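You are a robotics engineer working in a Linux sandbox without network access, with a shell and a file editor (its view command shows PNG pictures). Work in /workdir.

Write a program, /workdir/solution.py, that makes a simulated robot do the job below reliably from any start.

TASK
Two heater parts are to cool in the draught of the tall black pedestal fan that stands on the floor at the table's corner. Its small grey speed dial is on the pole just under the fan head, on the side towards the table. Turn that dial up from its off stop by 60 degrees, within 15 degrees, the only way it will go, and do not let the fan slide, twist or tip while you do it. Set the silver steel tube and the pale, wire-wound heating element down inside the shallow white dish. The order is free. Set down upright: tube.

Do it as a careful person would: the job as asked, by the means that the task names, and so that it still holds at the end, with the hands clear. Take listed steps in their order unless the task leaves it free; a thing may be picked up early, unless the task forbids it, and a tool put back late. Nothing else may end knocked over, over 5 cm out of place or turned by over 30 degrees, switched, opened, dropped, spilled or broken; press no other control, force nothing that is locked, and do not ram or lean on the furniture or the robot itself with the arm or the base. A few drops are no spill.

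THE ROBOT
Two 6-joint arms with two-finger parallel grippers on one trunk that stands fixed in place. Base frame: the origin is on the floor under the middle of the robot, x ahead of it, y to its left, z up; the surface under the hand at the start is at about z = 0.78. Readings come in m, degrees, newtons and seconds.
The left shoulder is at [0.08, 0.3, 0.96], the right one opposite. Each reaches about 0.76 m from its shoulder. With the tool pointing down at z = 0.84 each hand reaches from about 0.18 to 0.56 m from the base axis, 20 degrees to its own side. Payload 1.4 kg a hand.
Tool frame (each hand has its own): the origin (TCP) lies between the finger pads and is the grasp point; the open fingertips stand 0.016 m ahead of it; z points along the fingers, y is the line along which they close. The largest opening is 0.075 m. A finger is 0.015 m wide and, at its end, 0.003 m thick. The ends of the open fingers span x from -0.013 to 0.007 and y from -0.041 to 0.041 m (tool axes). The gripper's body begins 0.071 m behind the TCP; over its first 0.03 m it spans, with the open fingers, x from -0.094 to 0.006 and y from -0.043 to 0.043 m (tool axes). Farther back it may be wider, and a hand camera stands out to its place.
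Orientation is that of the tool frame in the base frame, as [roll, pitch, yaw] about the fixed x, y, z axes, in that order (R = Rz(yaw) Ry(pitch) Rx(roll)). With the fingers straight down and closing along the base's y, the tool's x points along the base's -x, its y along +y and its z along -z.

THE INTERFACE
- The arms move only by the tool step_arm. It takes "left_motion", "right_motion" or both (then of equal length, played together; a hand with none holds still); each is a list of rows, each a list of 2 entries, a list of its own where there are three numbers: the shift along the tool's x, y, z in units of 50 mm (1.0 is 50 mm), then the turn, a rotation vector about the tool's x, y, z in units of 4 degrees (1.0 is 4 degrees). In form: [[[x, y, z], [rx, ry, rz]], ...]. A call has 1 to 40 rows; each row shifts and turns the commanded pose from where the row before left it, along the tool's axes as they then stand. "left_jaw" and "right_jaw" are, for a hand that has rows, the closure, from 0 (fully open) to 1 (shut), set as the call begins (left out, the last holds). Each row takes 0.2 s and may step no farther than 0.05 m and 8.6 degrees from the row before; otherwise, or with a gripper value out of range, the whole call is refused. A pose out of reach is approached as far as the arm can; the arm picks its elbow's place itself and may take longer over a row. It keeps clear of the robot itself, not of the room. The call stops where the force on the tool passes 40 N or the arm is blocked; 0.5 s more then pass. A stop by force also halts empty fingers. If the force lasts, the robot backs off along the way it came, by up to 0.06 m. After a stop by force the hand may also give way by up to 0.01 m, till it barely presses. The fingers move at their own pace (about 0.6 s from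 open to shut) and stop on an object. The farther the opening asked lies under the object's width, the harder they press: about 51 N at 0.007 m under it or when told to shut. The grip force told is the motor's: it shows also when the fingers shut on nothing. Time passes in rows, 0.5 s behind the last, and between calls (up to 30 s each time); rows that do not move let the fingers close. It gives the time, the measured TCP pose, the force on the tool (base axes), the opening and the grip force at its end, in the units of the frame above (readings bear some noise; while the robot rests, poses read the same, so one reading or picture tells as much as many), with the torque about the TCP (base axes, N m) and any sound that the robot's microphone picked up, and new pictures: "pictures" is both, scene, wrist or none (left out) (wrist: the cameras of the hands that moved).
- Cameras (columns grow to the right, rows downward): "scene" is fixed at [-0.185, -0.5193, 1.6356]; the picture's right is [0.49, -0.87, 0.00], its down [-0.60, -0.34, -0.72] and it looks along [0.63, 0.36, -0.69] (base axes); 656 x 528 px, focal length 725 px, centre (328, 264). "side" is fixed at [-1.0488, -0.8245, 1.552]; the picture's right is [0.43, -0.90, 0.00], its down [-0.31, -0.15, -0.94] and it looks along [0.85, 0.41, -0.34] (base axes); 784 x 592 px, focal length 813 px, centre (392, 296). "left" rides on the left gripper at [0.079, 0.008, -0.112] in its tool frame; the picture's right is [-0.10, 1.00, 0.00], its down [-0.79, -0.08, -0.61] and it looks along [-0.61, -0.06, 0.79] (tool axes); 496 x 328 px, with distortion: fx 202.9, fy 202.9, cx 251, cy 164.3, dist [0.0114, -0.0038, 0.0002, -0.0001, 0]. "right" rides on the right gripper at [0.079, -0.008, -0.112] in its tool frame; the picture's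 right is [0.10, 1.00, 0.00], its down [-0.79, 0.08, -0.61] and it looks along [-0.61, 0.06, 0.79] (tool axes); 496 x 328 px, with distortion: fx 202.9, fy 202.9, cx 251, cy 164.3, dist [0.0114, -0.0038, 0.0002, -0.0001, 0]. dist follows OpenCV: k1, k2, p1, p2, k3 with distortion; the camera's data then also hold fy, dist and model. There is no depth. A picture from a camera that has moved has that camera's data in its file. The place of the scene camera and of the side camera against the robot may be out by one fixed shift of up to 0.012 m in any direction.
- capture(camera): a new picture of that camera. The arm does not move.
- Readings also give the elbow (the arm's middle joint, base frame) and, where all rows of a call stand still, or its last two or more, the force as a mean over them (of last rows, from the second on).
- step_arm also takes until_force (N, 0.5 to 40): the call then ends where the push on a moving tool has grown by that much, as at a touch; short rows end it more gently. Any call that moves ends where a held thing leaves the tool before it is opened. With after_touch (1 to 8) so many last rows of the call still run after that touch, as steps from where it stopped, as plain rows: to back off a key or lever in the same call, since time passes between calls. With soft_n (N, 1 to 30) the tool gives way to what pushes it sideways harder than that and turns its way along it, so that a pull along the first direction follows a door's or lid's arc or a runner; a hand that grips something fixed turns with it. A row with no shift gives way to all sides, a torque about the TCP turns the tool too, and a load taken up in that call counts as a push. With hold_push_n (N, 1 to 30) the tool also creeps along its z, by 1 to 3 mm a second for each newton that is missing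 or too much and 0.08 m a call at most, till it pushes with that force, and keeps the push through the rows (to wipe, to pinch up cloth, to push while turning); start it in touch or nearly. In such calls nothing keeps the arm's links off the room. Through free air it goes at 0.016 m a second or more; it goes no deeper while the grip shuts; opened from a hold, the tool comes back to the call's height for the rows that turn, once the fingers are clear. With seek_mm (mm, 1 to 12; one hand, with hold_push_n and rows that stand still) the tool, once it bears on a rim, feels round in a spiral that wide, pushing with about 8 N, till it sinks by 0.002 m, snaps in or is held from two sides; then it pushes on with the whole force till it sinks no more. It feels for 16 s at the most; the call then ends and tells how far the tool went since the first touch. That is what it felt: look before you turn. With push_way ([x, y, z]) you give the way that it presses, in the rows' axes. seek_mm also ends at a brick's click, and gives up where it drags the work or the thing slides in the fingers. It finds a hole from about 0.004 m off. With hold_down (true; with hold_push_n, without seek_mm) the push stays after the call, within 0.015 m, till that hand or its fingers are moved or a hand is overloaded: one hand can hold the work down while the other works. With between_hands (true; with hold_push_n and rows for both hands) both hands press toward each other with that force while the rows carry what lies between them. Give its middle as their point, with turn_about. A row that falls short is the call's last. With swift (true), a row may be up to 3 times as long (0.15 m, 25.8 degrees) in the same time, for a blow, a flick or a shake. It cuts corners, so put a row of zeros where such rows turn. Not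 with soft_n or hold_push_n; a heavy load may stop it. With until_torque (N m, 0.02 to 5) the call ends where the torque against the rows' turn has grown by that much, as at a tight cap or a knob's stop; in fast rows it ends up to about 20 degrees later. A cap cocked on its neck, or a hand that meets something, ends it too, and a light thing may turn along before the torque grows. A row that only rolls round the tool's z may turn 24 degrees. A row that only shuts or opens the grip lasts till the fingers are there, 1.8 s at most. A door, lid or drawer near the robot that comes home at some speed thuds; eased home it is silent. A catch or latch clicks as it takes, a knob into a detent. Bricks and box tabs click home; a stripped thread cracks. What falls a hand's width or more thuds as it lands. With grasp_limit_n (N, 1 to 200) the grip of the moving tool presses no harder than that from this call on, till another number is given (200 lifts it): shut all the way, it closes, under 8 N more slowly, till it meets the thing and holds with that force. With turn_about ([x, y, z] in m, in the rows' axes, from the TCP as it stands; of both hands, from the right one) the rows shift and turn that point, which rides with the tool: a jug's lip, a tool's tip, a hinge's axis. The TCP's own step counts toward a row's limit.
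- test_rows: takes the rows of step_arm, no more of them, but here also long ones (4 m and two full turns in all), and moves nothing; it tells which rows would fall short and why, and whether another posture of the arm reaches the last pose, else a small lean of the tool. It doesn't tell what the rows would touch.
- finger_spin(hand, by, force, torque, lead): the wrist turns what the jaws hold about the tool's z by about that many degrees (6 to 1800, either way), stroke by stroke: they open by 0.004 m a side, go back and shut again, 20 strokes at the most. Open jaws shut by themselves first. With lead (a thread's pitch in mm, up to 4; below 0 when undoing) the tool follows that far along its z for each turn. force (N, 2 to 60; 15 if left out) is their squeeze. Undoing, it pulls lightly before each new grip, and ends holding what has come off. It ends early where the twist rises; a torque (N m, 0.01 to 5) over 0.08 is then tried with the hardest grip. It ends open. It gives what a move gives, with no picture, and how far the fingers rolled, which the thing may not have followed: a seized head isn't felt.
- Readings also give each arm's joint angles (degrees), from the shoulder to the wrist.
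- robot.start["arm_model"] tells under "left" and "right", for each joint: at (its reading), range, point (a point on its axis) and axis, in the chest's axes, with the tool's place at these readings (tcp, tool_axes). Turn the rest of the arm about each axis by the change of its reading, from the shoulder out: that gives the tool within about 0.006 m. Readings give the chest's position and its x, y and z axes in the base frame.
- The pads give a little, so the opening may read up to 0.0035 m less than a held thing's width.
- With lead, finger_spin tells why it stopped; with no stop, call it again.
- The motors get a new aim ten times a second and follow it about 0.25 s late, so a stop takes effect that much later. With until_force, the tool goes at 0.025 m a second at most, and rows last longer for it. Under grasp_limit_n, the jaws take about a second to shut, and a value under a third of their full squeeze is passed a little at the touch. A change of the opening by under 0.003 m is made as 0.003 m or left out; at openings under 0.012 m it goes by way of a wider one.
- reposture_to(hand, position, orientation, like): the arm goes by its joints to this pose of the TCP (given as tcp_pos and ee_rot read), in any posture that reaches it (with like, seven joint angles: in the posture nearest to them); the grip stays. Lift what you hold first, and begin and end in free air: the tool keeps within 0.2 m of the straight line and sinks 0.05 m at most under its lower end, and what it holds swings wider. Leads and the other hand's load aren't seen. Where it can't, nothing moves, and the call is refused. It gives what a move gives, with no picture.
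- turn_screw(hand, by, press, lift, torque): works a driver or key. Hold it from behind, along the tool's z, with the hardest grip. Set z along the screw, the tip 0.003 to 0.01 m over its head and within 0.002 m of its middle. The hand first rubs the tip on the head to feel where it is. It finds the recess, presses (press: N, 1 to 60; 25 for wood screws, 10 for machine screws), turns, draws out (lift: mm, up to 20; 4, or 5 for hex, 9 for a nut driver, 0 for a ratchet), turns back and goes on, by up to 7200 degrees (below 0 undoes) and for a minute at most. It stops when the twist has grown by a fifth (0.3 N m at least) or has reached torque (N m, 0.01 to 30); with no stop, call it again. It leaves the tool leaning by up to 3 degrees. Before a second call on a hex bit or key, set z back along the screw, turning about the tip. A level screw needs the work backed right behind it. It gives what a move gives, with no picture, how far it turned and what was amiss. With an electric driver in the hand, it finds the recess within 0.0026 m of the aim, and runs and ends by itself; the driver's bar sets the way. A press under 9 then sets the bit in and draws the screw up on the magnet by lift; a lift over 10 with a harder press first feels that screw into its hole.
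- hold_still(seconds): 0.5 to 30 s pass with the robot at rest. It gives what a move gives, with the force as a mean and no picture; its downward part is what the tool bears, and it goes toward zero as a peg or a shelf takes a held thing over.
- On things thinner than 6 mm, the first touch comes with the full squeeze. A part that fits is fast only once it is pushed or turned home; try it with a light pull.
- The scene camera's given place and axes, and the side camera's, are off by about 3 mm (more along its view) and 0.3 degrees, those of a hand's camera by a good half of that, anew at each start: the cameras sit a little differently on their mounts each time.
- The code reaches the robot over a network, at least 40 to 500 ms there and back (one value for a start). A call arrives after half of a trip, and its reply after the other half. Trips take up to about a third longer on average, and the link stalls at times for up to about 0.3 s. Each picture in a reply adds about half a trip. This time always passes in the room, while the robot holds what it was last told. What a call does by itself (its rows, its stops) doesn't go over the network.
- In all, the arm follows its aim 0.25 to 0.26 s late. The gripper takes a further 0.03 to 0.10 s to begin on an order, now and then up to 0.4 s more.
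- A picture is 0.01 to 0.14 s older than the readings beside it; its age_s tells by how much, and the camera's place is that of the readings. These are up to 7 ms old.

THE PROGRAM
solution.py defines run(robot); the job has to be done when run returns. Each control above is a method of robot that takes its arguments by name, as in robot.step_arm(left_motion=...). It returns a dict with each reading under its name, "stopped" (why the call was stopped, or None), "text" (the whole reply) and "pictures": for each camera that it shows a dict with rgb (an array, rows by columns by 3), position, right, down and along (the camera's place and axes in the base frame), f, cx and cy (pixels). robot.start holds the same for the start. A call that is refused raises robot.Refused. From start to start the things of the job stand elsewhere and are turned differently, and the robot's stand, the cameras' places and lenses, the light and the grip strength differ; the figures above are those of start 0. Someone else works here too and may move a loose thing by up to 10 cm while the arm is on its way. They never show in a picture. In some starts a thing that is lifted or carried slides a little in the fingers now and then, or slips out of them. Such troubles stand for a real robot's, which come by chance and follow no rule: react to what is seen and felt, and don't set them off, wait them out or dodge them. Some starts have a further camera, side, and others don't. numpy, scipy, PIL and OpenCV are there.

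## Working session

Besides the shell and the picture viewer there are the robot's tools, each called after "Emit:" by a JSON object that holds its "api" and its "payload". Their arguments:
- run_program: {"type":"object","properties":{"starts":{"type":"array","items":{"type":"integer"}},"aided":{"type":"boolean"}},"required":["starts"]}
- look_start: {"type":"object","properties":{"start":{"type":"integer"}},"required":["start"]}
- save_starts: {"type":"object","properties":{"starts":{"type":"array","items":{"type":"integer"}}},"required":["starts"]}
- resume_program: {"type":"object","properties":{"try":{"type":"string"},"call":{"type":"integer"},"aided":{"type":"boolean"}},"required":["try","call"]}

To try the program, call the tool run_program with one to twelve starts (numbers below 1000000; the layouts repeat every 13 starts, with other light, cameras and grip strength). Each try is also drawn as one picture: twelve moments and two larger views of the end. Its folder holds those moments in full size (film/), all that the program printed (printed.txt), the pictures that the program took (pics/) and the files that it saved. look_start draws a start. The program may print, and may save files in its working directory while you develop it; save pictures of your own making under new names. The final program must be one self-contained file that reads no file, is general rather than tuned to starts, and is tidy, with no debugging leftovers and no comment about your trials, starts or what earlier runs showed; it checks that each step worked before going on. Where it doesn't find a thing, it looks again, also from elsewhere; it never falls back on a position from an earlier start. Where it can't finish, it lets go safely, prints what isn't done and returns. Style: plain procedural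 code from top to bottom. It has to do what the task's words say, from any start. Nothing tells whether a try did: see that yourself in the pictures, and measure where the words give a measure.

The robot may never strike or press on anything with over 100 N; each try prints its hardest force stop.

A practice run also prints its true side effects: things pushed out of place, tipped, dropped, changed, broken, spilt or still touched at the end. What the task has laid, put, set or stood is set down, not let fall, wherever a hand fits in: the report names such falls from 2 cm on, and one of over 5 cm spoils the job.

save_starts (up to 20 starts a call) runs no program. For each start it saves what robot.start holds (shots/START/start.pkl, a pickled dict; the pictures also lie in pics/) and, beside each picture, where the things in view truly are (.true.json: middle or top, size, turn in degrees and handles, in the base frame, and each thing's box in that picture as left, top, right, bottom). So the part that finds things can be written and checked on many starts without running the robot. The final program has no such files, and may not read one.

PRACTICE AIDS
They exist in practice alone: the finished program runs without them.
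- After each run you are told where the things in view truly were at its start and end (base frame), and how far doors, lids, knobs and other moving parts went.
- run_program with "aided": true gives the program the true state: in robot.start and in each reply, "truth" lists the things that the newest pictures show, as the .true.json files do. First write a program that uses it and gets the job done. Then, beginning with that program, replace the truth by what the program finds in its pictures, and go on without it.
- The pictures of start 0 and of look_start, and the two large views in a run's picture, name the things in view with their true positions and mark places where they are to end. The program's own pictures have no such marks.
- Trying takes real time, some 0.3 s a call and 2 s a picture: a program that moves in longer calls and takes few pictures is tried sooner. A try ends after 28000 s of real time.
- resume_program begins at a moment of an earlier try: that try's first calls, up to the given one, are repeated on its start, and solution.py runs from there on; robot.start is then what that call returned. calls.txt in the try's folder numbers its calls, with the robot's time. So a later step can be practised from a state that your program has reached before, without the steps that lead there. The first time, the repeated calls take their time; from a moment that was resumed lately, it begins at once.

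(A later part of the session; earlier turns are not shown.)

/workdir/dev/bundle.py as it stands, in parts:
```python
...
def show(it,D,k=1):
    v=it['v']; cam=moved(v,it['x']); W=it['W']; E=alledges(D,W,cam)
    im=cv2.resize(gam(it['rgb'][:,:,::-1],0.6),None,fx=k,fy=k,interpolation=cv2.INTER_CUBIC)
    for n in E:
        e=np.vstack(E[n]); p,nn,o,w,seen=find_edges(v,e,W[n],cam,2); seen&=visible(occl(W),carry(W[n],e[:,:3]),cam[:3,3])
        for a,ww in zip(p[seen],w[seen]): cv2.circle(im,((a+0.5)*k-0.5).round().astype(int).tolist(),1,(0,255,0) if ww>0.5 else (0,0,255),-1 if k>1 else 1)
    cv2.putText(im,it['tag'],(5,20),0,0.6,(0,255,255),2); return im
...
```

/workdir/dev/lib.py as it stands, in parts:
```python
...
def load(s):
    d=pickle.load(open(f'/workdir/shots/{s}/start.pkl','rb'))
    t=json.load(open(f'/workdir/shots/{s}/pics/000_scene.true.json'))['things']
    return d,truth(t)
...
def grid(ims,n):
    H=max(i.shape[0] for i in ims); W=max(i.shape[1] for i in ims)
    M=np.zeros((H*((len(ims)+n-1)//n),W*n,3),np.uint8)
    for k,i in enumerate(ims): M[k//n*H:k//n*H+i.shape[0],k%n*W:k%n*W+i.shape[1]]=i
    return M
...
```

```bash
cd /workdir; cat dev/bundle.py; cat solution.py; cat dev/errstudy.py; cat shots/0/pics/000_scene.true.json | head -80
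```

```text
from vis import *
from lib import truth, grid, gam, load
from dialplan import truth_world
import pickle, sys
np.set_printoptions(precision=2,suppress=True,linewidth=200)
D0=dict(bx=0.0,by=-0.005,bw=0.36,da=0.09,db=0.07,dw=0.007,dh=0.035,tr=0.0175,tw=0.0012,th=0.095,ei=0.043,eb=0.0145,
  px=0.0,py=0.0,pr=0.016,br=0.2,bz=0.015,xa=-0.032,xb=0.032,xy=0.035,xc=0.008,xz0=0.895,xz1=1.02,ur=0.016,
  mr=0.068,mz=1.17,m0=-0.125,m1=-0.06,m2=0.10,m3=0.12,mr0=0.05,mr3=0.055,kr=0.0145,k0=0.051,k1=0.061,sr=0.0065,s0=0.036,cr=0.3,cn=0.215)
AX=frame(turn(Y,90),np.zeros(3))
def ringx(r,x,z,n=24): return carry(AX,circle(r,x,n))+z*Z
def models(D,ref):
    def fan(eye):
        o=np.array([D['px'],D['py'],0])
        e=outline(np.vstack([circle(D['pr'],0.1),circle(D['pr'],0.88)])+o,eye,0,0.02); e=e[np.abs(e[:,5])>0.9]
        e2=outline(np.vstack([circle(D['ur'],1.035),circle(D['ur'],1.075)])+o,eye,0,0.005); e2=e2[np.abs(e2[:,5])>0.9]
        b=trace(circle(D['br'],D['bz'])+o,0,0.04)
        c=D['xc']; lo=np.array([D['xa'],-D['xy'],D['xz0']]); hi=np.array([D['xb'],D['xy'],D['xz1']])
        bx=outline(np.vstack([corners(lo+c*(1-a),hi-c*(1-a)) for a in np.eye(3)])+o,eye,0,0.005)
        m=outline(np.vstack([ringx(D['mr0'],D['m0'],D['mz']),ringx(D['mr'],D['m1'],D['mz']),ringx(D['mr'],D['m2'],D['mz']),ringx(D['mr3'],D['m3'],D['mz'])])+o,eye,0,0.012)
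        k=outline(np.vstack([ringx(D['kr']-0.002,D['k0'],DIAL_Z),ringx(D['kr'],D['k0']+0.002,DIAL_Z),ringx(D['kr'],D['k1']-0.002,DIAL_Z),ringx(D['kr']-0.002,D['k1'],DIAL_Z)]),eye,0,0.002)
        s=outline(np.vstack([ringx(D['sr'],D['s0']+0.002,DIAL_Z),ringx(D['sr'],D['k0']-0.002,DIAL_Z)]),eye,0,0.002); s=s[np.abs(s[:,3])>0.9]
        return [e,e2,b,bx,m,k,s]
    def bench(eye):
        x,y=D['bx'],D['by']
        return [trace([[x,y,0],[1.2,y,0]],-1,0.015,False),trace([[x,-0.35,0],[x,y,0]],-1,0.015,False)]
    def dish(eye): return [trace(rectangle(D['da'],D['db'],D['dh']),1,0.008),trace(rectangle(D['da']-D['dw'],D['db']-D['dw'],D['dh']),-1,0.008)]
    def tube(eye):
        body=outline(np.vstack([circle(D['tr'],0.006),circle(D['tr'],0.09)]),eye,0,0.004)
        return [body[np.abs(body[:,5])>0.9],trace(circle(D['tr']-D['tw'],D['th']),-1,0.003)]
    def element(eye):
        i,b=D['ei'],D['eb']
        body=outline(corners([-i,-b,0.0155-b],[i,b,0.0155+b]),eye,0,0.004); ends=trace(rectangle(i,0.012,0.031),-1,0.003)
        return [body[np.abs(body[:,3])>0.9],ends[np.abs(ends[:,4])>0.9]]
    return dict(fan=fan,bench=bench,dish=dish,tube=tube,element=element)
def moved(view,x): return shift(view['pivot']+x[3:])@frame(rotmat(x[:3]),np.zeros(3))@shift(-view['pivot'])@view['camera']
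def occl(W):
    f=W['fan']; head=f@frame(turn(Y,90),1.17*Z)
    return [block(W['bench'],[0.006,-1.2,-0.04],[2.5,-0.012,-0.002]),bench_obstacles(W['bench'],0)[1],rod(W['tube'],0.014,0,0.09),block(W['element'],[-0.04,-0.011,0.004],[0.04,0.011,0.026]),
      block(f,[-0.026,-0.028,0.9],[0.026,0.028,1.012]),rod(head,0.06,-0.06,0.1),rod(f,0.012,0,1.1),rod(f@frame(turn(Y,90),DIAL_Z*Z),0.012,0.052,0.06),('cage',head@shift(0.215*Z),None,0),ROBOT_OBSTACLES[0]]
def visible(obs,pts,eye):
    d=eye-pts; L=np.linalg.norm(d,axis=1,keepdims=True); s=np.r_[np.arange(0.004,0.1,0.004),np.arange(0.1,1.2,0.012)]
    P=pts[:,None]+d[:,None]/L[:,None]*np.minimum(s[None,:,None],L[:,None])
    return np.min([distance(o,P).min(1) for o in obs],0)>0
def alledges(D,W,cam):
    M=models(D,None); return {k:M[k](eye_in(W[k],cam)) for k in M}
def system(it,D,reach,keys,free_obj=True):
    v,W,x=it['v'],it['W'],it['x']; cam=moved(v,x); E=alledges(D,W,cam)
    if 'vis' not in it or it['visn']!=[len(e) for k in E for e in E[k]] or reach>3:
        it['vis']={k:visible(occl(W),carry(W[k],np.vstack(E[k])[:,:3]),cam[:3,3]) for k in E}; it['visn']=[len(e) for k in E for e in E[k]]
    Ed=[alledges(dict(D,**{n:D[n]+1e-5}),W,cam) for n in keys]
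    Js=[];os=[];ws=[];sc=0;ns=0
    for k in E:
        e=np.vstack(E[k]); p,n,o,w,seen=find_edges(v,e,W[k],cam,reach); w=w*it['vis'][k]; pts=carry(W[k],e[:,:3])
        sc+=(w*np.exp(-(o/1.5)**2)).sum(); ns+=(seen*it['vis'][k]).sum()
        J=[((project(v,pts,moved(v,x+1e-4*d))-p)*n).sum(-1)/1e-4 for d in np.eye(6)]
        for F in Ed:
            e2=np.vstack(F[k])
            j=((project(v,carry(W[k],e2[:,:3]),cam)-p)*n).sum(-1)/1e-5 if e2.shape==e.shape else np.zeros(len(e))
            j[np.abs(j)>2e4]=0; J.append(j)
        Js.append(np.stack(J,-1)); os.append(o); ws.append(w/(1+(o/reach*3)**2))
    J,o,w=np.vstack(Js),np.concatenate(os),np.concatenate(ws)
    return J.T@(J*w[:,None]),J.T@(w*o),sc,ns
def prior(it): return np.diag(1/(np.r_[[0.06]*3,[0.008]*3] if it['cam'] in HANDS else np.r_[[0.005]*3,[0.008]*3])**2)
def fit1(it,D,x0,reaches=(8,6,4,3,2)):
    it['x']=x0.copy(); P=prior(it)
    for reach in reaches:
        A,b,sc,ns=system(it,D,reach,[]); it['x']=it['x']+np.linalg.solve(A+P,b-P@it['x'])
    it['C']=np.linalg.inv(A+P); it['sc'],it['ns']=sc,ns
    return it['x'],sc
def show(it,D,k=1):
    v=it['v']; cam=moved(v,it['x']); W=it['W']; E=alledges(D,W,cam)
    im=cv2.resize(gam(it['rgb'][:,:,::-1],0.6),None,fx=k,fy=k,interpolation=cv2.INTER_CUBIC)
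    for n in E:
        e=np.vstack(E[n]); p,nn,o,w,seen=find_edges(v,e,W[n],cam,2); seen&=visible(occl(W),carry(W[n],e[:,:3]),cam[:3,3])
        for a,ww in zip(p[seen],w[seen]): cv2.circle(im,((a+0.5)*k-0.5).round().astype(int).tolist(),1,(0,255,0) if ww>0.5 else (0,0,255),-1 if k>1 else 1)
    cv2.putText(im,it['tag'],(5,20),0,0.6,(0,255,255),2); return im
def wristrot(q,h,dq):
    R=link_frames(h,q)[3][:3,:3]; R2=link_frames(h,q+np.r_[0,0,0,dq])[3][:3,:3]; return rotvec(R2@R.T)
def item(r,c,W,tag):
    it=dict(v=make_view(r['pictures'][c],r,c),rgb=r['pictures'][c]['rgb'],W=W,cam=c,tag=tag,x=np.zeros(6))
    if c in HANDS: it['tool']=read_pose(r,c); it['q']=solve_joints(c,it['tool'])[0]
    return it
def quick(it,D,xs,reach=6):
    v,W=it['v'],it['W']; E=alledges(D,W,v['camera']); out=[]
    E={k:np.vstack(e) for k,e in E.items()}; E={k:e[visible(occl(W),carry(W[k],e[:,:3]),v['camera'][:3,3])][::2] for k,e in E.items()}
    for x in xs:
        s=0
        for k,e in E.items():
            if len(e): p,n,o,w,seen=find_edges(v,e,W[k],moved(v,x),reach); s+=(w*np.exp(-(o/reach*2)**2)).sum()
        out.append(s)
    return xs[np.argsort(out)[::-1]]
if __name__=='__main__':
    items=[]; rng=np.random.default_rng(0); D=dict(D0)
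    for s in range(20):
        d,T=load(s); W=truth_world(T)
        for c in('scene',):
            it=item(d,c,W,f'{s}{c}'); xs=quick(it,D,np.c_[np.zeros((40,3)),rng.normal(size=(40,3))*0.009],4)
            x=max([fit1(it,D,x,(4,3,2)) for x in xs[:2]],key=lambda t:t[1])[0]; fit1(it,D,x,(2,)); items.append(it)
    for f in('002_start0','004_start0','004_start8'):
        L=pickle.load(open(f'../runs/{f}/log.pkl','rb')); L=[l[2] if isinstance(l,tuple) else l for l in L][:11 if f[2]=='2' else None]
        W=truth_world(truth(L[0]['truth'])); dq={}
        for i,r in enumerate(L):
            for h in HANDS:
                if h not in r['pictures']: continue
                it=item(r,h,W,f'{f[2]}{f[-1]}:{i}{h[0]}'); it['run']=f[-1]
                if h not in dq: xs=np.c_[rng.normal(size=(200,3))*0.05,np.zeros((200,3))]
                else: xs=np.c_[wristrot(it['q'],h,dq[h])+rng.normal(size=(50,3))*0.012,rng.normal(size=(50,3))*0.003]
                xs=quick(it,D,xs); x=max([fit1(it,D,x) for x in xs[:3]],key=lambda t:t[1])[0]; fit1(it,D,x,(2,))
                if h not in dq: dq[h]=solve_joints(h,frame(rotmat(x[:3])@it['tool'][:3,:3],it['tool'][:3,3]))[0][3:]*0+np.degrees(x[:3]@it['tool'][:3,:3])[[1,0,2]]
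                items.append(it)
    keys=list(D)
    for rnd in range(10):
        reach=[4,4,3,3,3,2,2,2,2,2][rnd]
        S=np.diag([1/0.004**2]*len(keys)); g=-S@np.array([D[k]-D0[k] for k in keys])*0.2; parts=[]
        for it in items:
            A,b,sc,ns=system(it,D,reach,keys); it['sc'],it['ns']=sc,ns; P=prior(it); Ai=np.linalg.inv(A[:6,:6]+P); bi=b[:6]-P@it['x']; it['C']=Ai
            if sc>0.3*ns: S+=A[6:,6:]-A[6:,:6]@Ai@A[:6,6:]; g+=b[6:]-A[6:,:6]@Ai@bi
            parts.append((Ai,bi,A[:6,6:]))
        dd=np.linalg.solve(S,g)
        for k,a in zip(keys,dd): D[k]+=a
        for it,(Ai,bi,B) in zip(items,parts): it['x']=it['x']+Ai@(bi-B@dd)
        print(rnd,np.mean([it['sc']/max(it['ns'],1) for it in items]),flush=True)
    print({k:round(float(v),4) for k,v in D.items()})
    pickle.dump((D,items),open('bundle.pkl','wb'))
import sys; sys.path.insert(0,'/workdir/dev')
from harness import *
def run(robot):
    robot=Rec(robot); job=newjob(robot); W=truth_world(truth(robot.start['truth'])); rng=np.random.default_rng(0)
    D=carry(W['fan'],np.array([[DIAL_OUT,0,DIAL_Z]]))[0]
    try:
      for hand in HANDS:
        home=pose_now(job,hand)@shift(-0.05*Z)
        follow(job,hand,home[None])
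        obs=all_obs(job,W,hand,0.012)
        sets=[]
        if hand=='right':
            for k in('dish','tube','element'):
                P,q=views(hand,W[k][:3,3],obs,5,rng,(0.2,0.36),0.02); ok=(P[:,2,2]<-0.6); P,q=P[ok],q[ok]; i=spread(q,5); sets.append((P[i],q[i]))
        P,q=views(hand,D,obs,10,rng,(0.10,0.22),0.015,150000)
        c=carry(inverse(W['fan'])@P,CAM_POS(hand)[None])[:,0]
        ok=c[:,0]>0.03; P,q,c=P[ok],q[ok],c[ok]
        print(hand,len(P))
        if len(P)>10:
            i=spread(np.c_[c*800,q*0.3],10); sets.append((P[i],q[i]))
        for P,q in sets:
            for i in order(joints_now(job,hand),q):
                s=travel(job,hand,P[i],obs,0.2)
                if s=='no path': print('no path'); continue
                wait(job,hand,1,pictures='wrist')
                print(hand,len(robot.log)-1,s,q[i].round(),apart(pose_now(job,hand),P[i]))
        travel(job,hand,home,obs,0.2)
    finally: robot.save()
from vis import *
from lib import truth, grid, gam, load
from dialplan import truth_world
import pickle, sys
np.set_printoptions(precision=2,suppress=True,linewidth=200)
def bench_edges(eye): return np.vstack([trace([[0,0,0],[1.2,0,0]],-1,0.015,False),trace([[0,-0.36,0],[0,0,0]],-1,0.015,False)])
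def pole_edges(eye):
    e=outline(np.vstack([circle(0.016,0.1),circle(0.016,0.88)]),eye,0,0.02); e=e[np.abs(e[:,5])>0.9]
    return np.vstack([e,trace(circle(0.2,0.015),0,0.04)])
MODELS={'dish':dish_edges,'tube':tube_edges,'element':element_edges,'bench':bench_edges,'fan':pole_edges}
def moved(view,x): return shift(view['pivot']+x[3:])@frame(rotmat(x[:3]),np.zeros(3))@shift(-view['pivot'])@view['camera']
def score(view,W,x,reach=3):
    cam=moved(view,x); s=0;n=0
    for k,m in MODELS.items():
        e=m(eye_in(W[k],cam)); p,nn,o,w,seen=find_edges(view,e,W[k],cam,reach); s+=(w*np.exp(-(o/reach*2)**2)).sum(); n+=seen.sum()
    return s,n
def fitcam(view,W,x0,reaches=(10,8,6,4,3,3,2,2)):
    x=x0.copy(); P=np.diag(1/np.r_[[0.06]*3,[0.015]*3]**2)
    for reach in reaches:
        cam=moved(view,x); A=P.copy(); b=-P@x
        for k,m in MODELS.items():
            e=m(eye_in(W[k],cam)); p,n,o,w,seen=find_edges(view,e,W[k],cam,reach)
            pts=carry(W[k],e[:,:3])
            J=np.stack([((project(view,pts,moved(view,x+1e-4*d))-p)*n).sum(-1)/1e-4 for d in np.eye(6)],-1)
            w=w/(1+(o/reach*2.5)**2)/1.0
            A+=J.T@(J*w[:,None]); b+=J.T@(w*o)
        x=x+np.linalg.solve(A,b)
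    return x,np.linalg.inv(A)
def show(view,rgb,W,cam,models=MODELS,k=1):
    im=cv2.resize(gam(rgb[:,:,::-1],0.7),None,fx=k,fy=k,interpolation=cv2.INTER_CUBIC); im[cv2.resize(view['free'],None,fx=k,fy=k)<0.5]//=2
    for n,m in models.items():
        if n not in W: continue
        e=m(eye_in(W[n],cam)); p,nn,o,w,seen=find_edges(view,e,W[n],cam,2)
        for a,ww in zip(p[seen],w[seen]): cv2.circle(im,((a+0.5)*k-0.5).round().astype(int).tolist(),1,(0,255,0) if ww>0.5 else (0,0,255),-1 if k>1 else 1)
    return im
if __name__=='__main__':
    f=sys.argv[1]
    L=pickle.load(open(f'../runs/{f}/log.pkl','rb')); L=[l[2] if isinstance(l,tuple) else l for l in L]
    W=truth_world(truth(L[0]['truth'])); ims=[]; out=[]
    rng=np.random.default_rng(0)
    for i,r in enumerate(L):
        for h in HANDS:
            if h not in r['pictures']: continue
            v=make_view(r['pictures'][h],r,h); tool=read_pose(r,h)
            c=[np.r_[rng.normal(size=3)*0.05,0,0,0] for _ in range(150)]; c.sort(key=lambda x:-score(v,W,x,6)[0])
            res=[fitcam(v,W,x) for x in c[:5]]; x,C=max(res,key=lambda t:score(v,W,t[0])[0]); s,n=score(v,W,x)
            q=solve_joints(h,tool)[0]
            print(i,h,q.round(),'rot tool',np.degrees(x[:3]@tool[:3,:3]),'world',np.degrees(x[:3]),'tr',x[3:]*1000,'sd',np.degrees(np.sqrt(np.diag(C)[:3].max())).round(2),(np.sqrt(np.diag(C)[3:].max())*1000).round(1),'s %.2f'%(s/max(n,1)),n)
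            out.append((i,h,q,tool,x,C,s,n)); im=show(v,r['pictures'][h]['rgb'],W,moved(v,x)); cv2.putText(im,str(i),(5,20),0,0.6,(0,255,255),2); ims.append(im)
    pickle.dump(out,open(f'err_{f}.pkl','wb')); cv2.imwrite('../v/m1.png',grid(ims[:12],4))
{"time_s": 0.0, "things": [{"name": "second line fan speed dial", "centre": [0.623, 0.11, 0.955], "handles": [[0.625, 0.107, 0.955]], "moves": "turns", "axis": [-0.5, 0.87, 0.0], "pivot": [0.616, 0.123, 0.955], "now": 0.0, "shut_open": [0.0, 180.0], "box": [227, 121, 241, 138]}, {"name": "returned heating element", "centre": [0.329, -0.287, 0.795], "size": [0.1, 0.031, 0.031], "yaw": 2.0, "tilt": 0, "foot_top_z": [0.78, 0.811], "box": [337, 378, 388, 451]}, {"name": "counting dish", "top": [0.539, -0.433, 0.784], "size": [0.168, 0.128], "yaw": 97.0}, {"name": "sample heater tube", "centre": [0.292, -0.361, 0.827], "size": [0.039, 0.037, 0.095], "yaw": 96.0, "tilt": 0, "foot_top_z": [0.78, 0.875], "box": [384, 411, 419, 478]}, {"name": "counting dish", "centre": [0.539, -0.433, 0.797], "size": [0.18, 0.14, 0.035], "yaw": 97.0, "tilt": 0, "foot_top_z": [0.78, 0.815], "box": [442, 293, 591, 411]}]}
```

View /workdir/start0/pics/000_scene.png

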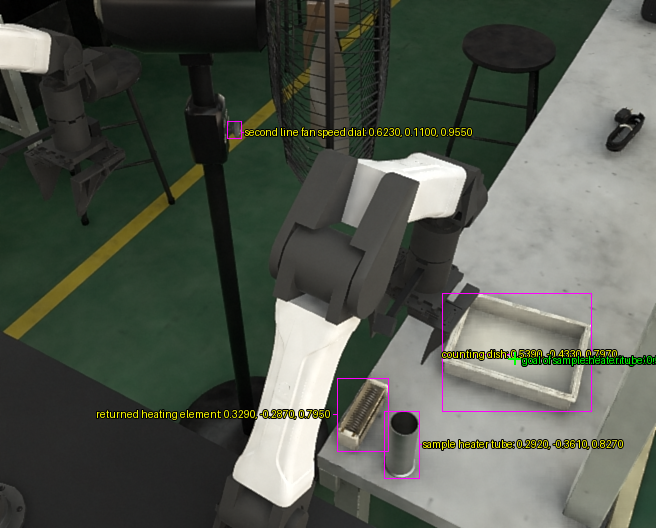

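View /workdir/start0/pics/000_side.png

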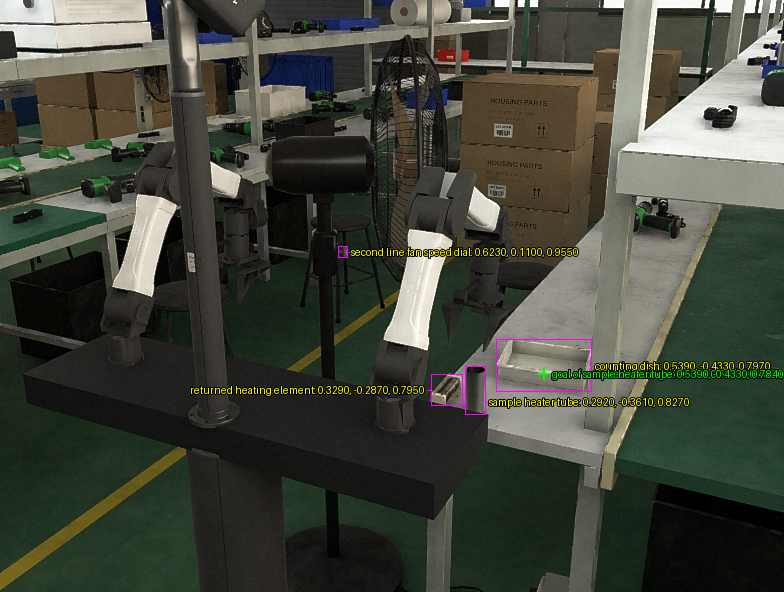

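```bash
cd /workdir/dev; cat > a1.py <<'E'
from bundle import *
D,items=pickle.load(open('bundle.pkl','rb'))
print({k:round(float(v),4) for k,v in D.items()})
for it in items:
    sd=np.sqrt(np.diag(it['C']))
    if it['cam'] in HANDS:
        R=it['tool'][:3,:3]; x=it['x']
        print(it['tag'].ljust(8),str(it['q'].round().astype(int)).ljust(32),'rt',np.degrees(x[:3]@R).round(1),'rw',np.degrees(x[:3]).round(1),'tw',(x[3:]*1000).round(1),'tt',(x[3:]@R*1000).round(1),'sd %.1f %.1f'%(np.degrees(sd[:3].max()),1000*sd[3:].max()),'%.2f'%(it['sc']/max(it['ns'],1)),it['ns'])
    else: print(it['tag'],np.degrees(it['x'][:3]).round(2),(it['x'][3:]*1000).round(1),'%.2f'%(it['sc']/max(it['ns'],1)),it['ns'])
w=[it for it in items if it['cam'] in HANDS]
print(len(w))
cv2.imwrite('../v/b1.png',grid([show(it,D) for it in w[10:22]],4))
cv2.imwrite('../v/b2.png',grid([show(it,D) for it in w[25:37]],4))
E
python a1.py
```

```text
{'bx': 0.0002, 'by': -0.0076, 'bw': 0.36, 'da': 0.0949, 'db': 0.0751, 'dw': 0.0092, 'dh': 0.0334, 'tr': 0.0177, 'tw': 0.0016, 'th': 0.0959, 'ei': 0.0417, 'eb': 0.0142, 'px': 0.0075, 'py': -0.0004, 'pr': 0.016, 'br': 0.2003, 'bz': 0.0172, 'xa': -0.0294, 'xb': 0.0288, 'xy': 0.0323, 'xc': 0.0073, 'xz0': 0.9, 'xz1': 1.016, 'ur': 0.0147, 'mr': 0.067, 'mz': 1.1684, 'm0': -0.1235, 'm1': -0.0697, 'm2': 0.0985, 'm3': 0.1162, 'mr0': 0.0503, 'mr3': 0.0508, 'kr': 0.0134, 'k0': 0.0529, 'k1': 0.0623, 'sr': 0.0061, 's0': 0.036, 'cr': 0.3, 'cn': 0.215}
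0scene [ 0.03  0.32 -0.54] [-9.8 -2.6  4.6] 0.58 520
1scene [-0.44  0.14 -0.04] [ 0.9 -8.8 -4.1] 0.85 530
2scene [-0.07  0.07  0.11] [ 4.1 -8.  -8.9] 0.85 530
3scene [-0.11 -0.17 -0.52] [ 5.  -2.6 -8.1] 0.78 322
4scene [-0.18  0.5  -0.29] [9.4 1.5 1.3] 0.71 537
5scene [ 0.24  0.12 -0.03] [ -4.2   1.5 -10.1] 0.82 525
6scene [ 0.02 -0.14 -0.16] [ 3.5 -7.  -6. ] 0.79 493
7scene [-0.04 -0.05  0.01] [ 5.8 -8.5 -6.1] 0.81 440
8scene [-0.03 -0.12  0.16] [ 3.7  4.4 -2.4] 0.82 532
9scene [-0.37 -0.21 -0.17] [8.5 0.1 3.3] 0.80 575
10scene [-0.07 -0.03  0.15] [ 1.7 -5.  -4.1] 0.82 410
11scene [ 0.33  0.17 -0.31] [-3.8  1.  -2.9] 0.77 542
12scene [-0.1   0.16 -0.21] [ 0.7  3.7 -4.2] 0.82 560
13scene [0.12 0.33 0.34] [ 5.5 12.5 -7.2] 0.75 632
14scene [-0.29  0.05  0.11] [ 2.1 -4.8 -5.2] 0.79 522
15scene [0.1  0.01 0.06] [-0.6  1.3 -0.4] 0.81 569
16scene [-0.44  0.46 -0.45] [ 3.2 11.1 -2.7] 0.69 336
17scene [-0.23  0.18  0.17] [-1.   5.3 -5.9] 0.78 553
18scene [-0.19 -0.09 -0.19] [-5.9 -4.7 -3.8] 0.85 486
19scene [ 0.07  0.13 -0.03] [-11.2   1.5  -7.8] 0.77 568
20:0r    [ 0 27 93 60  0  0]              rt [-4.4  1.7  3.3] rw [ 4.4  1.6 -3.3] tw [0.6 1.9 1.3] tt [-0.6  1.8 -1.3] sd 0.1 0.4 0.83 198
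20:0l    [ 0 27 93 60  0  0]              rt [0.1 4.3 2.9] rw [-0.1  4.3 -2.9] tw [-3.   0.3  1.9] tt [ 3.   0.4 -1.9] sd 0.9 7.1 0.92 66
20:1r    [-4 25 76 79  0 -4]              rt [-4.5  1.3  3.1] rw [ 4.5  1.3 -3.1] tw [1.9 4.4 0.7] tt [-1.9  4.4 -0.7] sd 0.1 0.5 0.88 251
20:2r    [-14  25  77  79   0  31]        rt [-3.3  3.9  3.2] rw [ 5.   0.5 -3.2] tw [5.2 3.6 3.1] tt [-1.2  6.2 -3.1] sd 0.1 0.3 0.90 259
20:3r    [ -4  21  83  77   0 -63]        rt [-3.7 -3.   3.4] rw [ 4.5  1.7 -3.5] tw [-3.2  1.6 -2.7] tt [0.3 3.5 2.8] sd 0.1 0.3 0.83 366
20:4r    [-12  20  89  53  -4 -12]        rt [-4.5  1.1  3.2] rw [ 5.3  1.2 -1.5] tw [ 0.8  5.1 -1.5] tt [-0.2  5.   1.7] sd 0.1 0.4 0.85 225
20:5r    [-13  25  90  25  -8 -11]        rt [-1.2 -1.6  3.4] rw [ 3.1 -1.6 -1.8] tw [-10.   14.6  -4.9] tt [10.7 14.7 -2.8] sd 0.7 1.5 0.76 140
20:6r    [-10  56  43  36  -1  -1]        rt [-1.4  0.7  2. ] rw [ 2.5  0.3 -0.4] tw [0.  3.  2.2] tt [-1.3  3.  -1.8] sd 2.8 8.0 0.99 28
20:7r    [-13  27  90  25  -8 -10]        rt [-1.4 -1.3  3.5] rw [ 3.3 -1.3 -1.8] tw [-9.4 13.6 -4.9] tt [10.5 13.5 -2.2] sd 0.6 1.3 0.74 148
20:8r    [-9 15 90 75  0 -9]              rt [-4.8  0.8  3.5] rw [ 4.8  0.8 -3.6] tw [0.6 3.8 3.7] tt [-0.5  3.8 -3.7] sd 0.1 0.6 0.81 324
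20:9r    [-4 16 93 86  1 -4]              rt [-5.7  0.3  3.1] rw [ 4.8  0.3 -4.4] tw [0.9 1.4 2.1] tt [-0.3  1.4 -2.3] sd 0.1 0.8 0.78 258
20:10r   [-4 16 93 86  1 -3]              rt [-5.   0.8  3.4] rw [ 4.   0.8 -4.5] tw [2.6 3.9 2.1] tt [-2.   3.9 -2.6] sd 0.1 0.7 0.87 268
40:0r    [ 0 27 93 60  0  0]              rt [-4.5  1.6  3.1] rw [ 4.5  1.6 -3.1] tw [ 1.1 -0.9 -0.1] tt [-1.1 -0.9  0.1] sd 0.1 0.4 0.74 198
40:0l    [ 0 27 93 60  0  0]              rt [0.1 4.3 2.9] rw [-0.1  4.3 -2.9] tw [-3.   0.3  1.9] tt [ 3.   0.3 -1.9] sd 0.9 7.1 0.92 66
40:3r    [-26  38  69  65  -3  51]        rt [-1.6  3.1  3. ] rw [ 3.8 -0.8 -2.4] tw [5.7 7.8 3.9] tt [ 6.1  7.9 -3.1] sd 0.5 1.2 0.81 128
40:5r    [ -2  43  83  24  36 -51]        rt [-2.8 -1.2  1.1] rw [ 3.2  0.4 -0.2] tw [-7.1  4.3 -2.4] tt [ 2.9  7.4 -3.6] sd 0.9 1.7 0.38 108
40:7r    [-29  56  37  74 -29 -94]        rt [-1.4 -4.2  3.8] rw [ 5.6  0.8 -1.5] tw [-0.8  3.2 -0.4] tt [-2.3  2.1  1. ] sd 0.1 0.5 0.86 233
40:9r    [ -13   -5  146  -12    5 -107]  rt [-1.4 -4.2  2. ] rw [4.5 1.4 1.5] tw [  2.2  -1.8 -10.1] tt [-1.4  6.3  8.3] sd 0.2 0.7 0.75 236
40:11r   [ -8 -14 149  -4  10 106]        rt [3.  3.  2.5] rw [4.7 0.9 1. ] tw [ 3.3 -1.7 -3.7] tt [-0.5 -0.4  5.2] sd 0.1 0.4 0.81 244
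40:13r   [ 40  32 105  63  36 105]        rt [2.8 4.3 2.4] rw [ 2.9  2.3 -4.4] tw [-0.3 -3.6 -2.4] tt [-0.6 -1.5  4. ] sd 0.2 1.5 0.71 210
40:15r   [ 44  47  87  79  41 -49]        rt [-4.7 -2.2  2.3] rw [ 1.6  1.6 -5.2] tw [ -7.6 -16.3  -5.2] tt [ 4.1 11.1 14.5] sd 0.3 0.9 0.83 167
40:17r   [ 63 -31 137  80  33 -84]        rt [-2.6 -3.8  1.8] rw [ 1.   3.7 -3.1] tw [ -5.8 -14.4  -9.3] tt [-3.2 14.9  9.9] sd 0.1 0.8 0.86 223
40:19r   [-43 -23 142  43 -32 -84]        rt [-1.6 -4.   3.7] rw [ 5.5 -1.  -1.1] tw [6.5 8.2 1.9] tt [-9.8  1.2  3.8] sd 0.1 0.4 0.68 315
40:21r   [-58 -30 147  43 -36 -27]        rt [-5.2 -0.1  2. ] rw [ 5.  -2.2  1.2] tw [ 1.8  3.6 12.4] tt [-6.4  8.  -8. ] sd 0.1 0.7 0.43 411
40:23r   [-58 -30 147  43 -36 -27]        rt [-4.6 -1.2  4. ] rw [ 5.5 -2.7 -1. ] tw [12.9  7.8  6.3] tt [-9.2 12.9  4. ] sd 0.1 0.4 0.72 335
40:25r   [-64  36 111  63 -37 -34]        rt [-6.2 -2.2  2.7] rw [ 4.8 -3.1 -4.1] tw [-5.5 -3.6  0.7] tt [ 2.3 -4.  -4.8] sd 0.1 1.1 0.44 299
40:27r   [ 37  31 102  77  38  32]        rt [-3.1  4.5  2.3] rw [ 2.1  1.9 -5.2] tw [-5.6 -5.5 -3.7] tt [6.1 0.4 6.2] sd 0.1 0.4 0.87 233
40:29r   [ 85 -51 144  73  42 -65]        rt [-3.3 -2.7  1.5] rw [-0.   4.3 -1.4] tw [ -0.9 -14.9 -12.6] tt [ 2.3 18.2  6.7] sd 0.1 0.7 0.83 300
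40:31r   [ 44 -48 141  70  12 -56]        rt [-3.3 -2.5  2.6] rw [ 2.9  3.7 -1.5] tw [-6.7 -5.2 -7.1] tt [4.3 9.4 4. ] sd 0.1 1.1 0.74 276
40:33r   [ 42  32  87   7  -7 -57]        rt [-1.9 -5.1  3.1] rw [4.8 3.3 2.3] tw [15.7 12.2 -6.1] tt [-0.7 -7.9 19.3] sd 0.5 0.9 0.50 148
40:35r   [ 35  37  85  -5 -17  -3]        rt [-3.9  1.1  2.5] rw [1.7 3.7 2.5] tw [12.1  9.4  6.2] tt [-12.2  -3.3  10.6] sd 0.9 1.1 0.57 91
40:37r   [ 33  48 103 -61 -25 -24]        rt [-4.6 -3.1  3.5] rw [2.8 2.5 5.5] tw [ 4.4 15.4  6.4] tt [-7.7  1.5 15.3] sd 0.6 0.9 0.48 118
40:39r   [ 36  53 110 -70 -16 -75]        rt [-0.7 -1.2  3.4] rw [1.9 2.9 1.2] tw [ 3.6 11.  -2. ] tt [-3.5  2.5 10.9] sd 0.5 0.7 0.46 172
40:41r   [ 45  53 104 -54  14 -91]        rt [-0.7 -3.2  2.4] rw [2.1 2.4 2.6] tw [10.3  3.5  1.3] tt [ 2.5 -3.5 10. ] sd 0.6 1.0 0.46 173
40:43r   [ 50  55 102 -66  19 -59]        rt [-0.2 -4.5  2.5] rw [ 3.3 -0.4  3.9] tw [14.2 10.3  6.9] tt [-4.8 -5.4 17.4] sd 0.5 1.1 0.40 161
40:45r   [ 39  57 103 -76  29  14]        rt [-6.2  3.9 -0.1] rw [-1.2  1.7  7.1] tw [  7.  -11.2  11.8] tt [-14.4  -8.4   6.1] sd 0.4 1.2 0.52 133
40:47r   [  50   51   81   -1   48 -108]  rt [-2.1 -3.3 -1. ] rw [-0.3  3.9  0.9] tw [14.5 -0.5 -1.8] tt [ 3.1 -3.6 13.8] sd 0.8 1.3 0.51 109
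40:49r   [ 52  56  55  14  50 -37]        rt [ 1.4 -2.7  4.3] rw [ 4.6 -2.7  0.1] tw [14.7  6.6 -7.4] tt [-6.2  4.6 16. ] sd 0.7 1.6 0.61 97
40:51r   [ 51  62  35  61  44 -98]        rt [-0.3 -4.8 -2.3] rw [0.8 4.5 2.7] tw [13.8 -4.3 -7.9] tt [ 3.3 -1.6 16. ] sd 0.6 0.9 0.47 152
48:0r    [ 0 27 93 60  0  0]              rt [ 1.4 -0.8 -2.7] rw [-1.4 -0.8  2.7] tw [-1.1  0.3  1.7] tt [ 1.   0.4 -1.7] sd 0.1 0.2 0.85 253
48:0l    [ 0 27 93 60  0  0]              rt [-1.5  1.3  1.7] rw [ 1.5  1.3 -1.7] tw [-0.5 -2.8 -1.7] tt [ 0.5 -2.8  1.7] sd 0.9 6.8 0.93 82
48:3r    [-18  12 118  21 -32 -15]        rt [ 1.3  0.3 -2.8] rw [-2.7 -0.8  1.5] tw [ 0.7  2.6 -1.5] tt [0.4 1.8 2.5] sd 0.1 0.4 0.66 424
48:5r    [   3   18  130   -9   29 -107]  rt [ 0.1  1.1 -2.3] rw [-2.3  0.6  1. ] tw [-2.   4.9  4.9] tt [-1.5 -2.3 -6.7] sd 0.2 0.3 0.79 266
48:7r    [ -7   1 144 -16   7 109]        rt [-0.8 -0.8 -2.3] rw [-2.5  0.   0.7] tw [-2.8  3.4  0.9] tt [ 2.1 -2.1 -3.4] sd 0.2 0.5 0.80 170
48:9r    [-10  57  44  61  -2  42]        rt [ 0.3 -1.3 -2.5] rw [-1.9 -0.5  2. ] tw [-2.2  4.2 -0.6] tt [ 4.7  0.9 -0.2] sd 0.2 0.3 0.84 184
48:11r   [   5   61   32   67   33 -100]  rt [-0.1  1.4 -2.4] rw [-2.2  1.   1.5] tw [-1.2  4.5  4.5] tt [-1.2 -0.9 -6.3] sd 0.2 0.8 0.87 196
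48:13r   [  -6   58   51   78   19 -104]  rt [ 1.   2.  -1.1] rw [-1.5 -0.9  1.8] tw [2.8 2.  6.2] tt [ 0.4 -1.7 -6.9] sd 0.2 0.4 0.59 157
48:15r   [  6  33  73  74  43 101]        rt [-1.1 -1.1 -2.1] rw [-1.4  0.7  2.1] tw [-1.   3.4  2.9] tt [ 0.4 -0.7 -4.6] sd 0.3 1.0 0.81 199
48:17r   [  0 -17 162  -3  34  68]        rt [-0.7 -0.5 -2.2] rw [-1.5  0.5  1.7] tw [-2.7  1.3  3.8] tt [-1.5 -0.4 -4.6] sd 0.2 0.7 0.59 252
48:19r   [-21 -15 160   5  -5 -71]        rt [ 0.7  1.  -2.6] rw [-2.4  0.4  1.6] tw [-1.4  0.5  2.5] tt [-0.2  0.  -2.9] sd 0.1 0.5 0.76 143
48:21r   [-86  -4 145  40 -51  68]        rt [ 0.7 -0.5 -2.8] rw [-1.9  0.5  2.2] tw [-3.2  5.  -6.4] tt [-4.4 -7.3  1.9] sd 0.1 0.5 0.88 126
48:23r   [ -3  21 108  66   5  36]        rt [ 0.6 -2.  -2.4] rw [-1.  -1.   2.8] tw [-0.4 -0.3  3.8] tt [ 0.7 -1.3 -3.6] sd 0.1 1.5 0.90 101
48:25r   [  37   32   82   79   10 -104]  rt [ 0.2  2.8 -2.6] rw [-1.4 -1.5  3.3] tw [2.9 6.1 5.3] tt [-0.8 -4.9 -6.9] sd 0.2 1.0 0.84 127
48:27r   [-19 -25 165  -3 -29 -97]        rt [ 1.6  3.  -2.1] rw [-3.3 -1.8 -1.2] tw [-2.4  0.2  1.4] tt [-0.9  0.7 -2.6] sd 0.1 0.5 0.63 237
48:29r   [-10 -47 158  22 -27  -9]        rt [ 1.3 -0.2 -2.5] rw [-2.6 -1.   0.5] tw [-0.8 -2.1 -0. ] tt [ 0.6 -1.8 -1.2] sd 0.1 0.3 0.71 407
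48:31r   [ 93 -71 159  60  34 -77]        rt [ 1.2  1.6 -2.5] rw [-0.6 -2.9  1.1] tw [-1.1  3.8 11.3] tt [ 1.2 -9.9 -6.6] sd 0.2 2.6 0.91 88
48:33r   [ 42  50  57  20  -5 -59]        rt [-1.5  0.8 -3.5] rw [-3.  -1.   2.3] tw [2.4 1.1 2.7] tt [-1.1 -3.6  0.3] sd 0.5 0.9 0.70 153
48:35r   [42 53 55  7  4 -7]              rt [ 2.2 -2.8 -2.5] rw [-0.4 -4.3 -0.5] tw [11.3 11.7 -3.8] tt [-3.7  1.8 16.2] sd 0.8 1.1 0.59 126
48:37r   [ 35  53  82 -46 -19  -8]        rt [ 0.6 -0.6 -3. ] rw [-1.2 -2.9 -0.5] tw [14.3 -1.1  4.8] tt [ -3.  -12.7   7.6] sd 0.6 0.8 0.46 162
48:39r   [ 37  61  86 -56 -15 -77]        rt [-0.9  0.9 -4. ] rw [-3.3 -2.5 -0.5] tw [ 3.5 -0.9  1.3] tt [ 2.9 -2.   1.4] sd 0.4 0.8 0.59 187
48:41r   [  46   66   79  -45   18 -107]  rt [-0.2 -1.2 -3.2] rw [-2.9 -0.9  1.6] tw [6.9 3.6 3.7] tt [ 1.7 -4.7  7. ] sd 0.5 0.8 0.63 188
48:43r   [ 44  71  76 -79   6 -11]        rt [-2.2 -0.1 -5.1] rw [-4.6 -3.2  0.1] tw [6.9 0.2 2.5] tt [ 0.4 -4.   6.1] sd 0.5 0.8 0.64 133
48:45r   [ 32  77  61 -77 -30  -6]        rt [ 0.6 -2.  -1.2] rw [ 1.4 -1.9 -0.3] tw [10.6 -2.4  5.5] tt [  0.2 -11.4   4.3] sd 0.3 0.4 0.49 170
48:47r   [ 30  95  41 -74 -39 -23]        rt [ 2.1  0.8 -2.1] rw [ 0.5 -1.4 -2.7] tw [-0.6  8.9  4.6] tt [-2.9  1.6  9.4] sd 0.4 1.0 0.61 146
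48:49r   [ 34 101  32 -57 -11 -94]        rt [-0.1  2.6 -1.8] rw [-0.6 -0.9 -3. ] tw [-0.9  5.1  0.9] tt [-4.2 -0.6  3.2] sd 0.3 1.0 0.58 167
48:51r   [  50   71   43   15   50 -110]  rt [-4.7  2.2 -2.6] rw [-4.3  1.7 -3.5] tw [ 1.5 13.3  1.5] tt [ -7.2 -11.3  -0.6] sd 0.6 0.9 0.69 100
48:55l   [-31  33  78  37 -62 -95]        rt [-1.5 -4.3  3.5] rw [5.1 1.6 2.2] tw [ 7.1 -2.9 -4.6] tt [ 6.7 -3.5  4.7] sd 0.5 0.9 0.56 157
48:57l   [-31  40  85  -1 -62 -81]        rt [ 1.1 -1.4  4.3] rw [ 4.5  1.  -0.8] tw [ 4.4  9.5 -6.6] tt [-1.6  6.5 10.4] sd 0.5 0.8 0.49 163
48:59l   [-29  31  95  -4 -54 -98]        rt [ 2.  -3.2  5.2] rw [6.4 0.2 0.6] tw [ 7.3  4.9 -3.5] tt [-0.5  0.8  9.4] sd 0.5 0.8 0.50 171
48:61l   [-30  39 116 -43 -62 -96]        rt [ 2.5 -0.1  4.7] rw [ 5.1  0.4 -1.3] tw [11.6 13.6  3.5] tt [-6.3 -5.2 16.3] sd 0.4 0.8 0.51 168
48:63l   [ -25   26  126  -46  -46 -105]  rt [ 3.  -3.   3.8] rw [ 5.1 -1.1  2.4] tw [ 17.3   7.2 -13. ] tt [-0.9  9.2 20.9] sd 0.3 0.7 0.50 174
48:65l   [-25  30 116 -47 -34 -68]        rt [ 1.3 -1.6  4.8] rw [ 5.1 -1.   0.3] tw [11.5  7.5 -0.1] tt [-5.6  1.2 12.4] sd 0.6 0.9 0.54 153
48:67l   [-32  41 110 -73 -64 -14]        rt [-3.3  0.   3.3] rw [1.8 2.8 3.3] tw [19.3 -0.1  2.2] tt [ 3.7 -9.9 16.3] sd 0.5 0.6 0.55 151
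48:69l   [-34  55  98 -72 -73 -51]        rt [ 1.  -0.6  4.3] rw [4.1 1.8 0.3] tw [ 2.3 -5.1 -3.8] tt [ 6.6  0.5 -1.6] sd 0.5 1.1 0.49 161
48:71l   [-35  53  88 -74 -75 -11]        rt [2.  1.3 2.1] rw [ 1.8  1.5 -2.2] tw [-0.1  1.  -2.1] tt [1.4 1.9 0.4] sd 0.6 1.0 0.56 149
48:73l   [-36  54  73  50 -77 109]        rt [ 0.9 -3.6  2.2] rw [-1.   4.   1.3] tw [11.2  2.4 -3. ] tt [1.  7.5 9.1] sd 0.7 1.5 0.55 120
76
```

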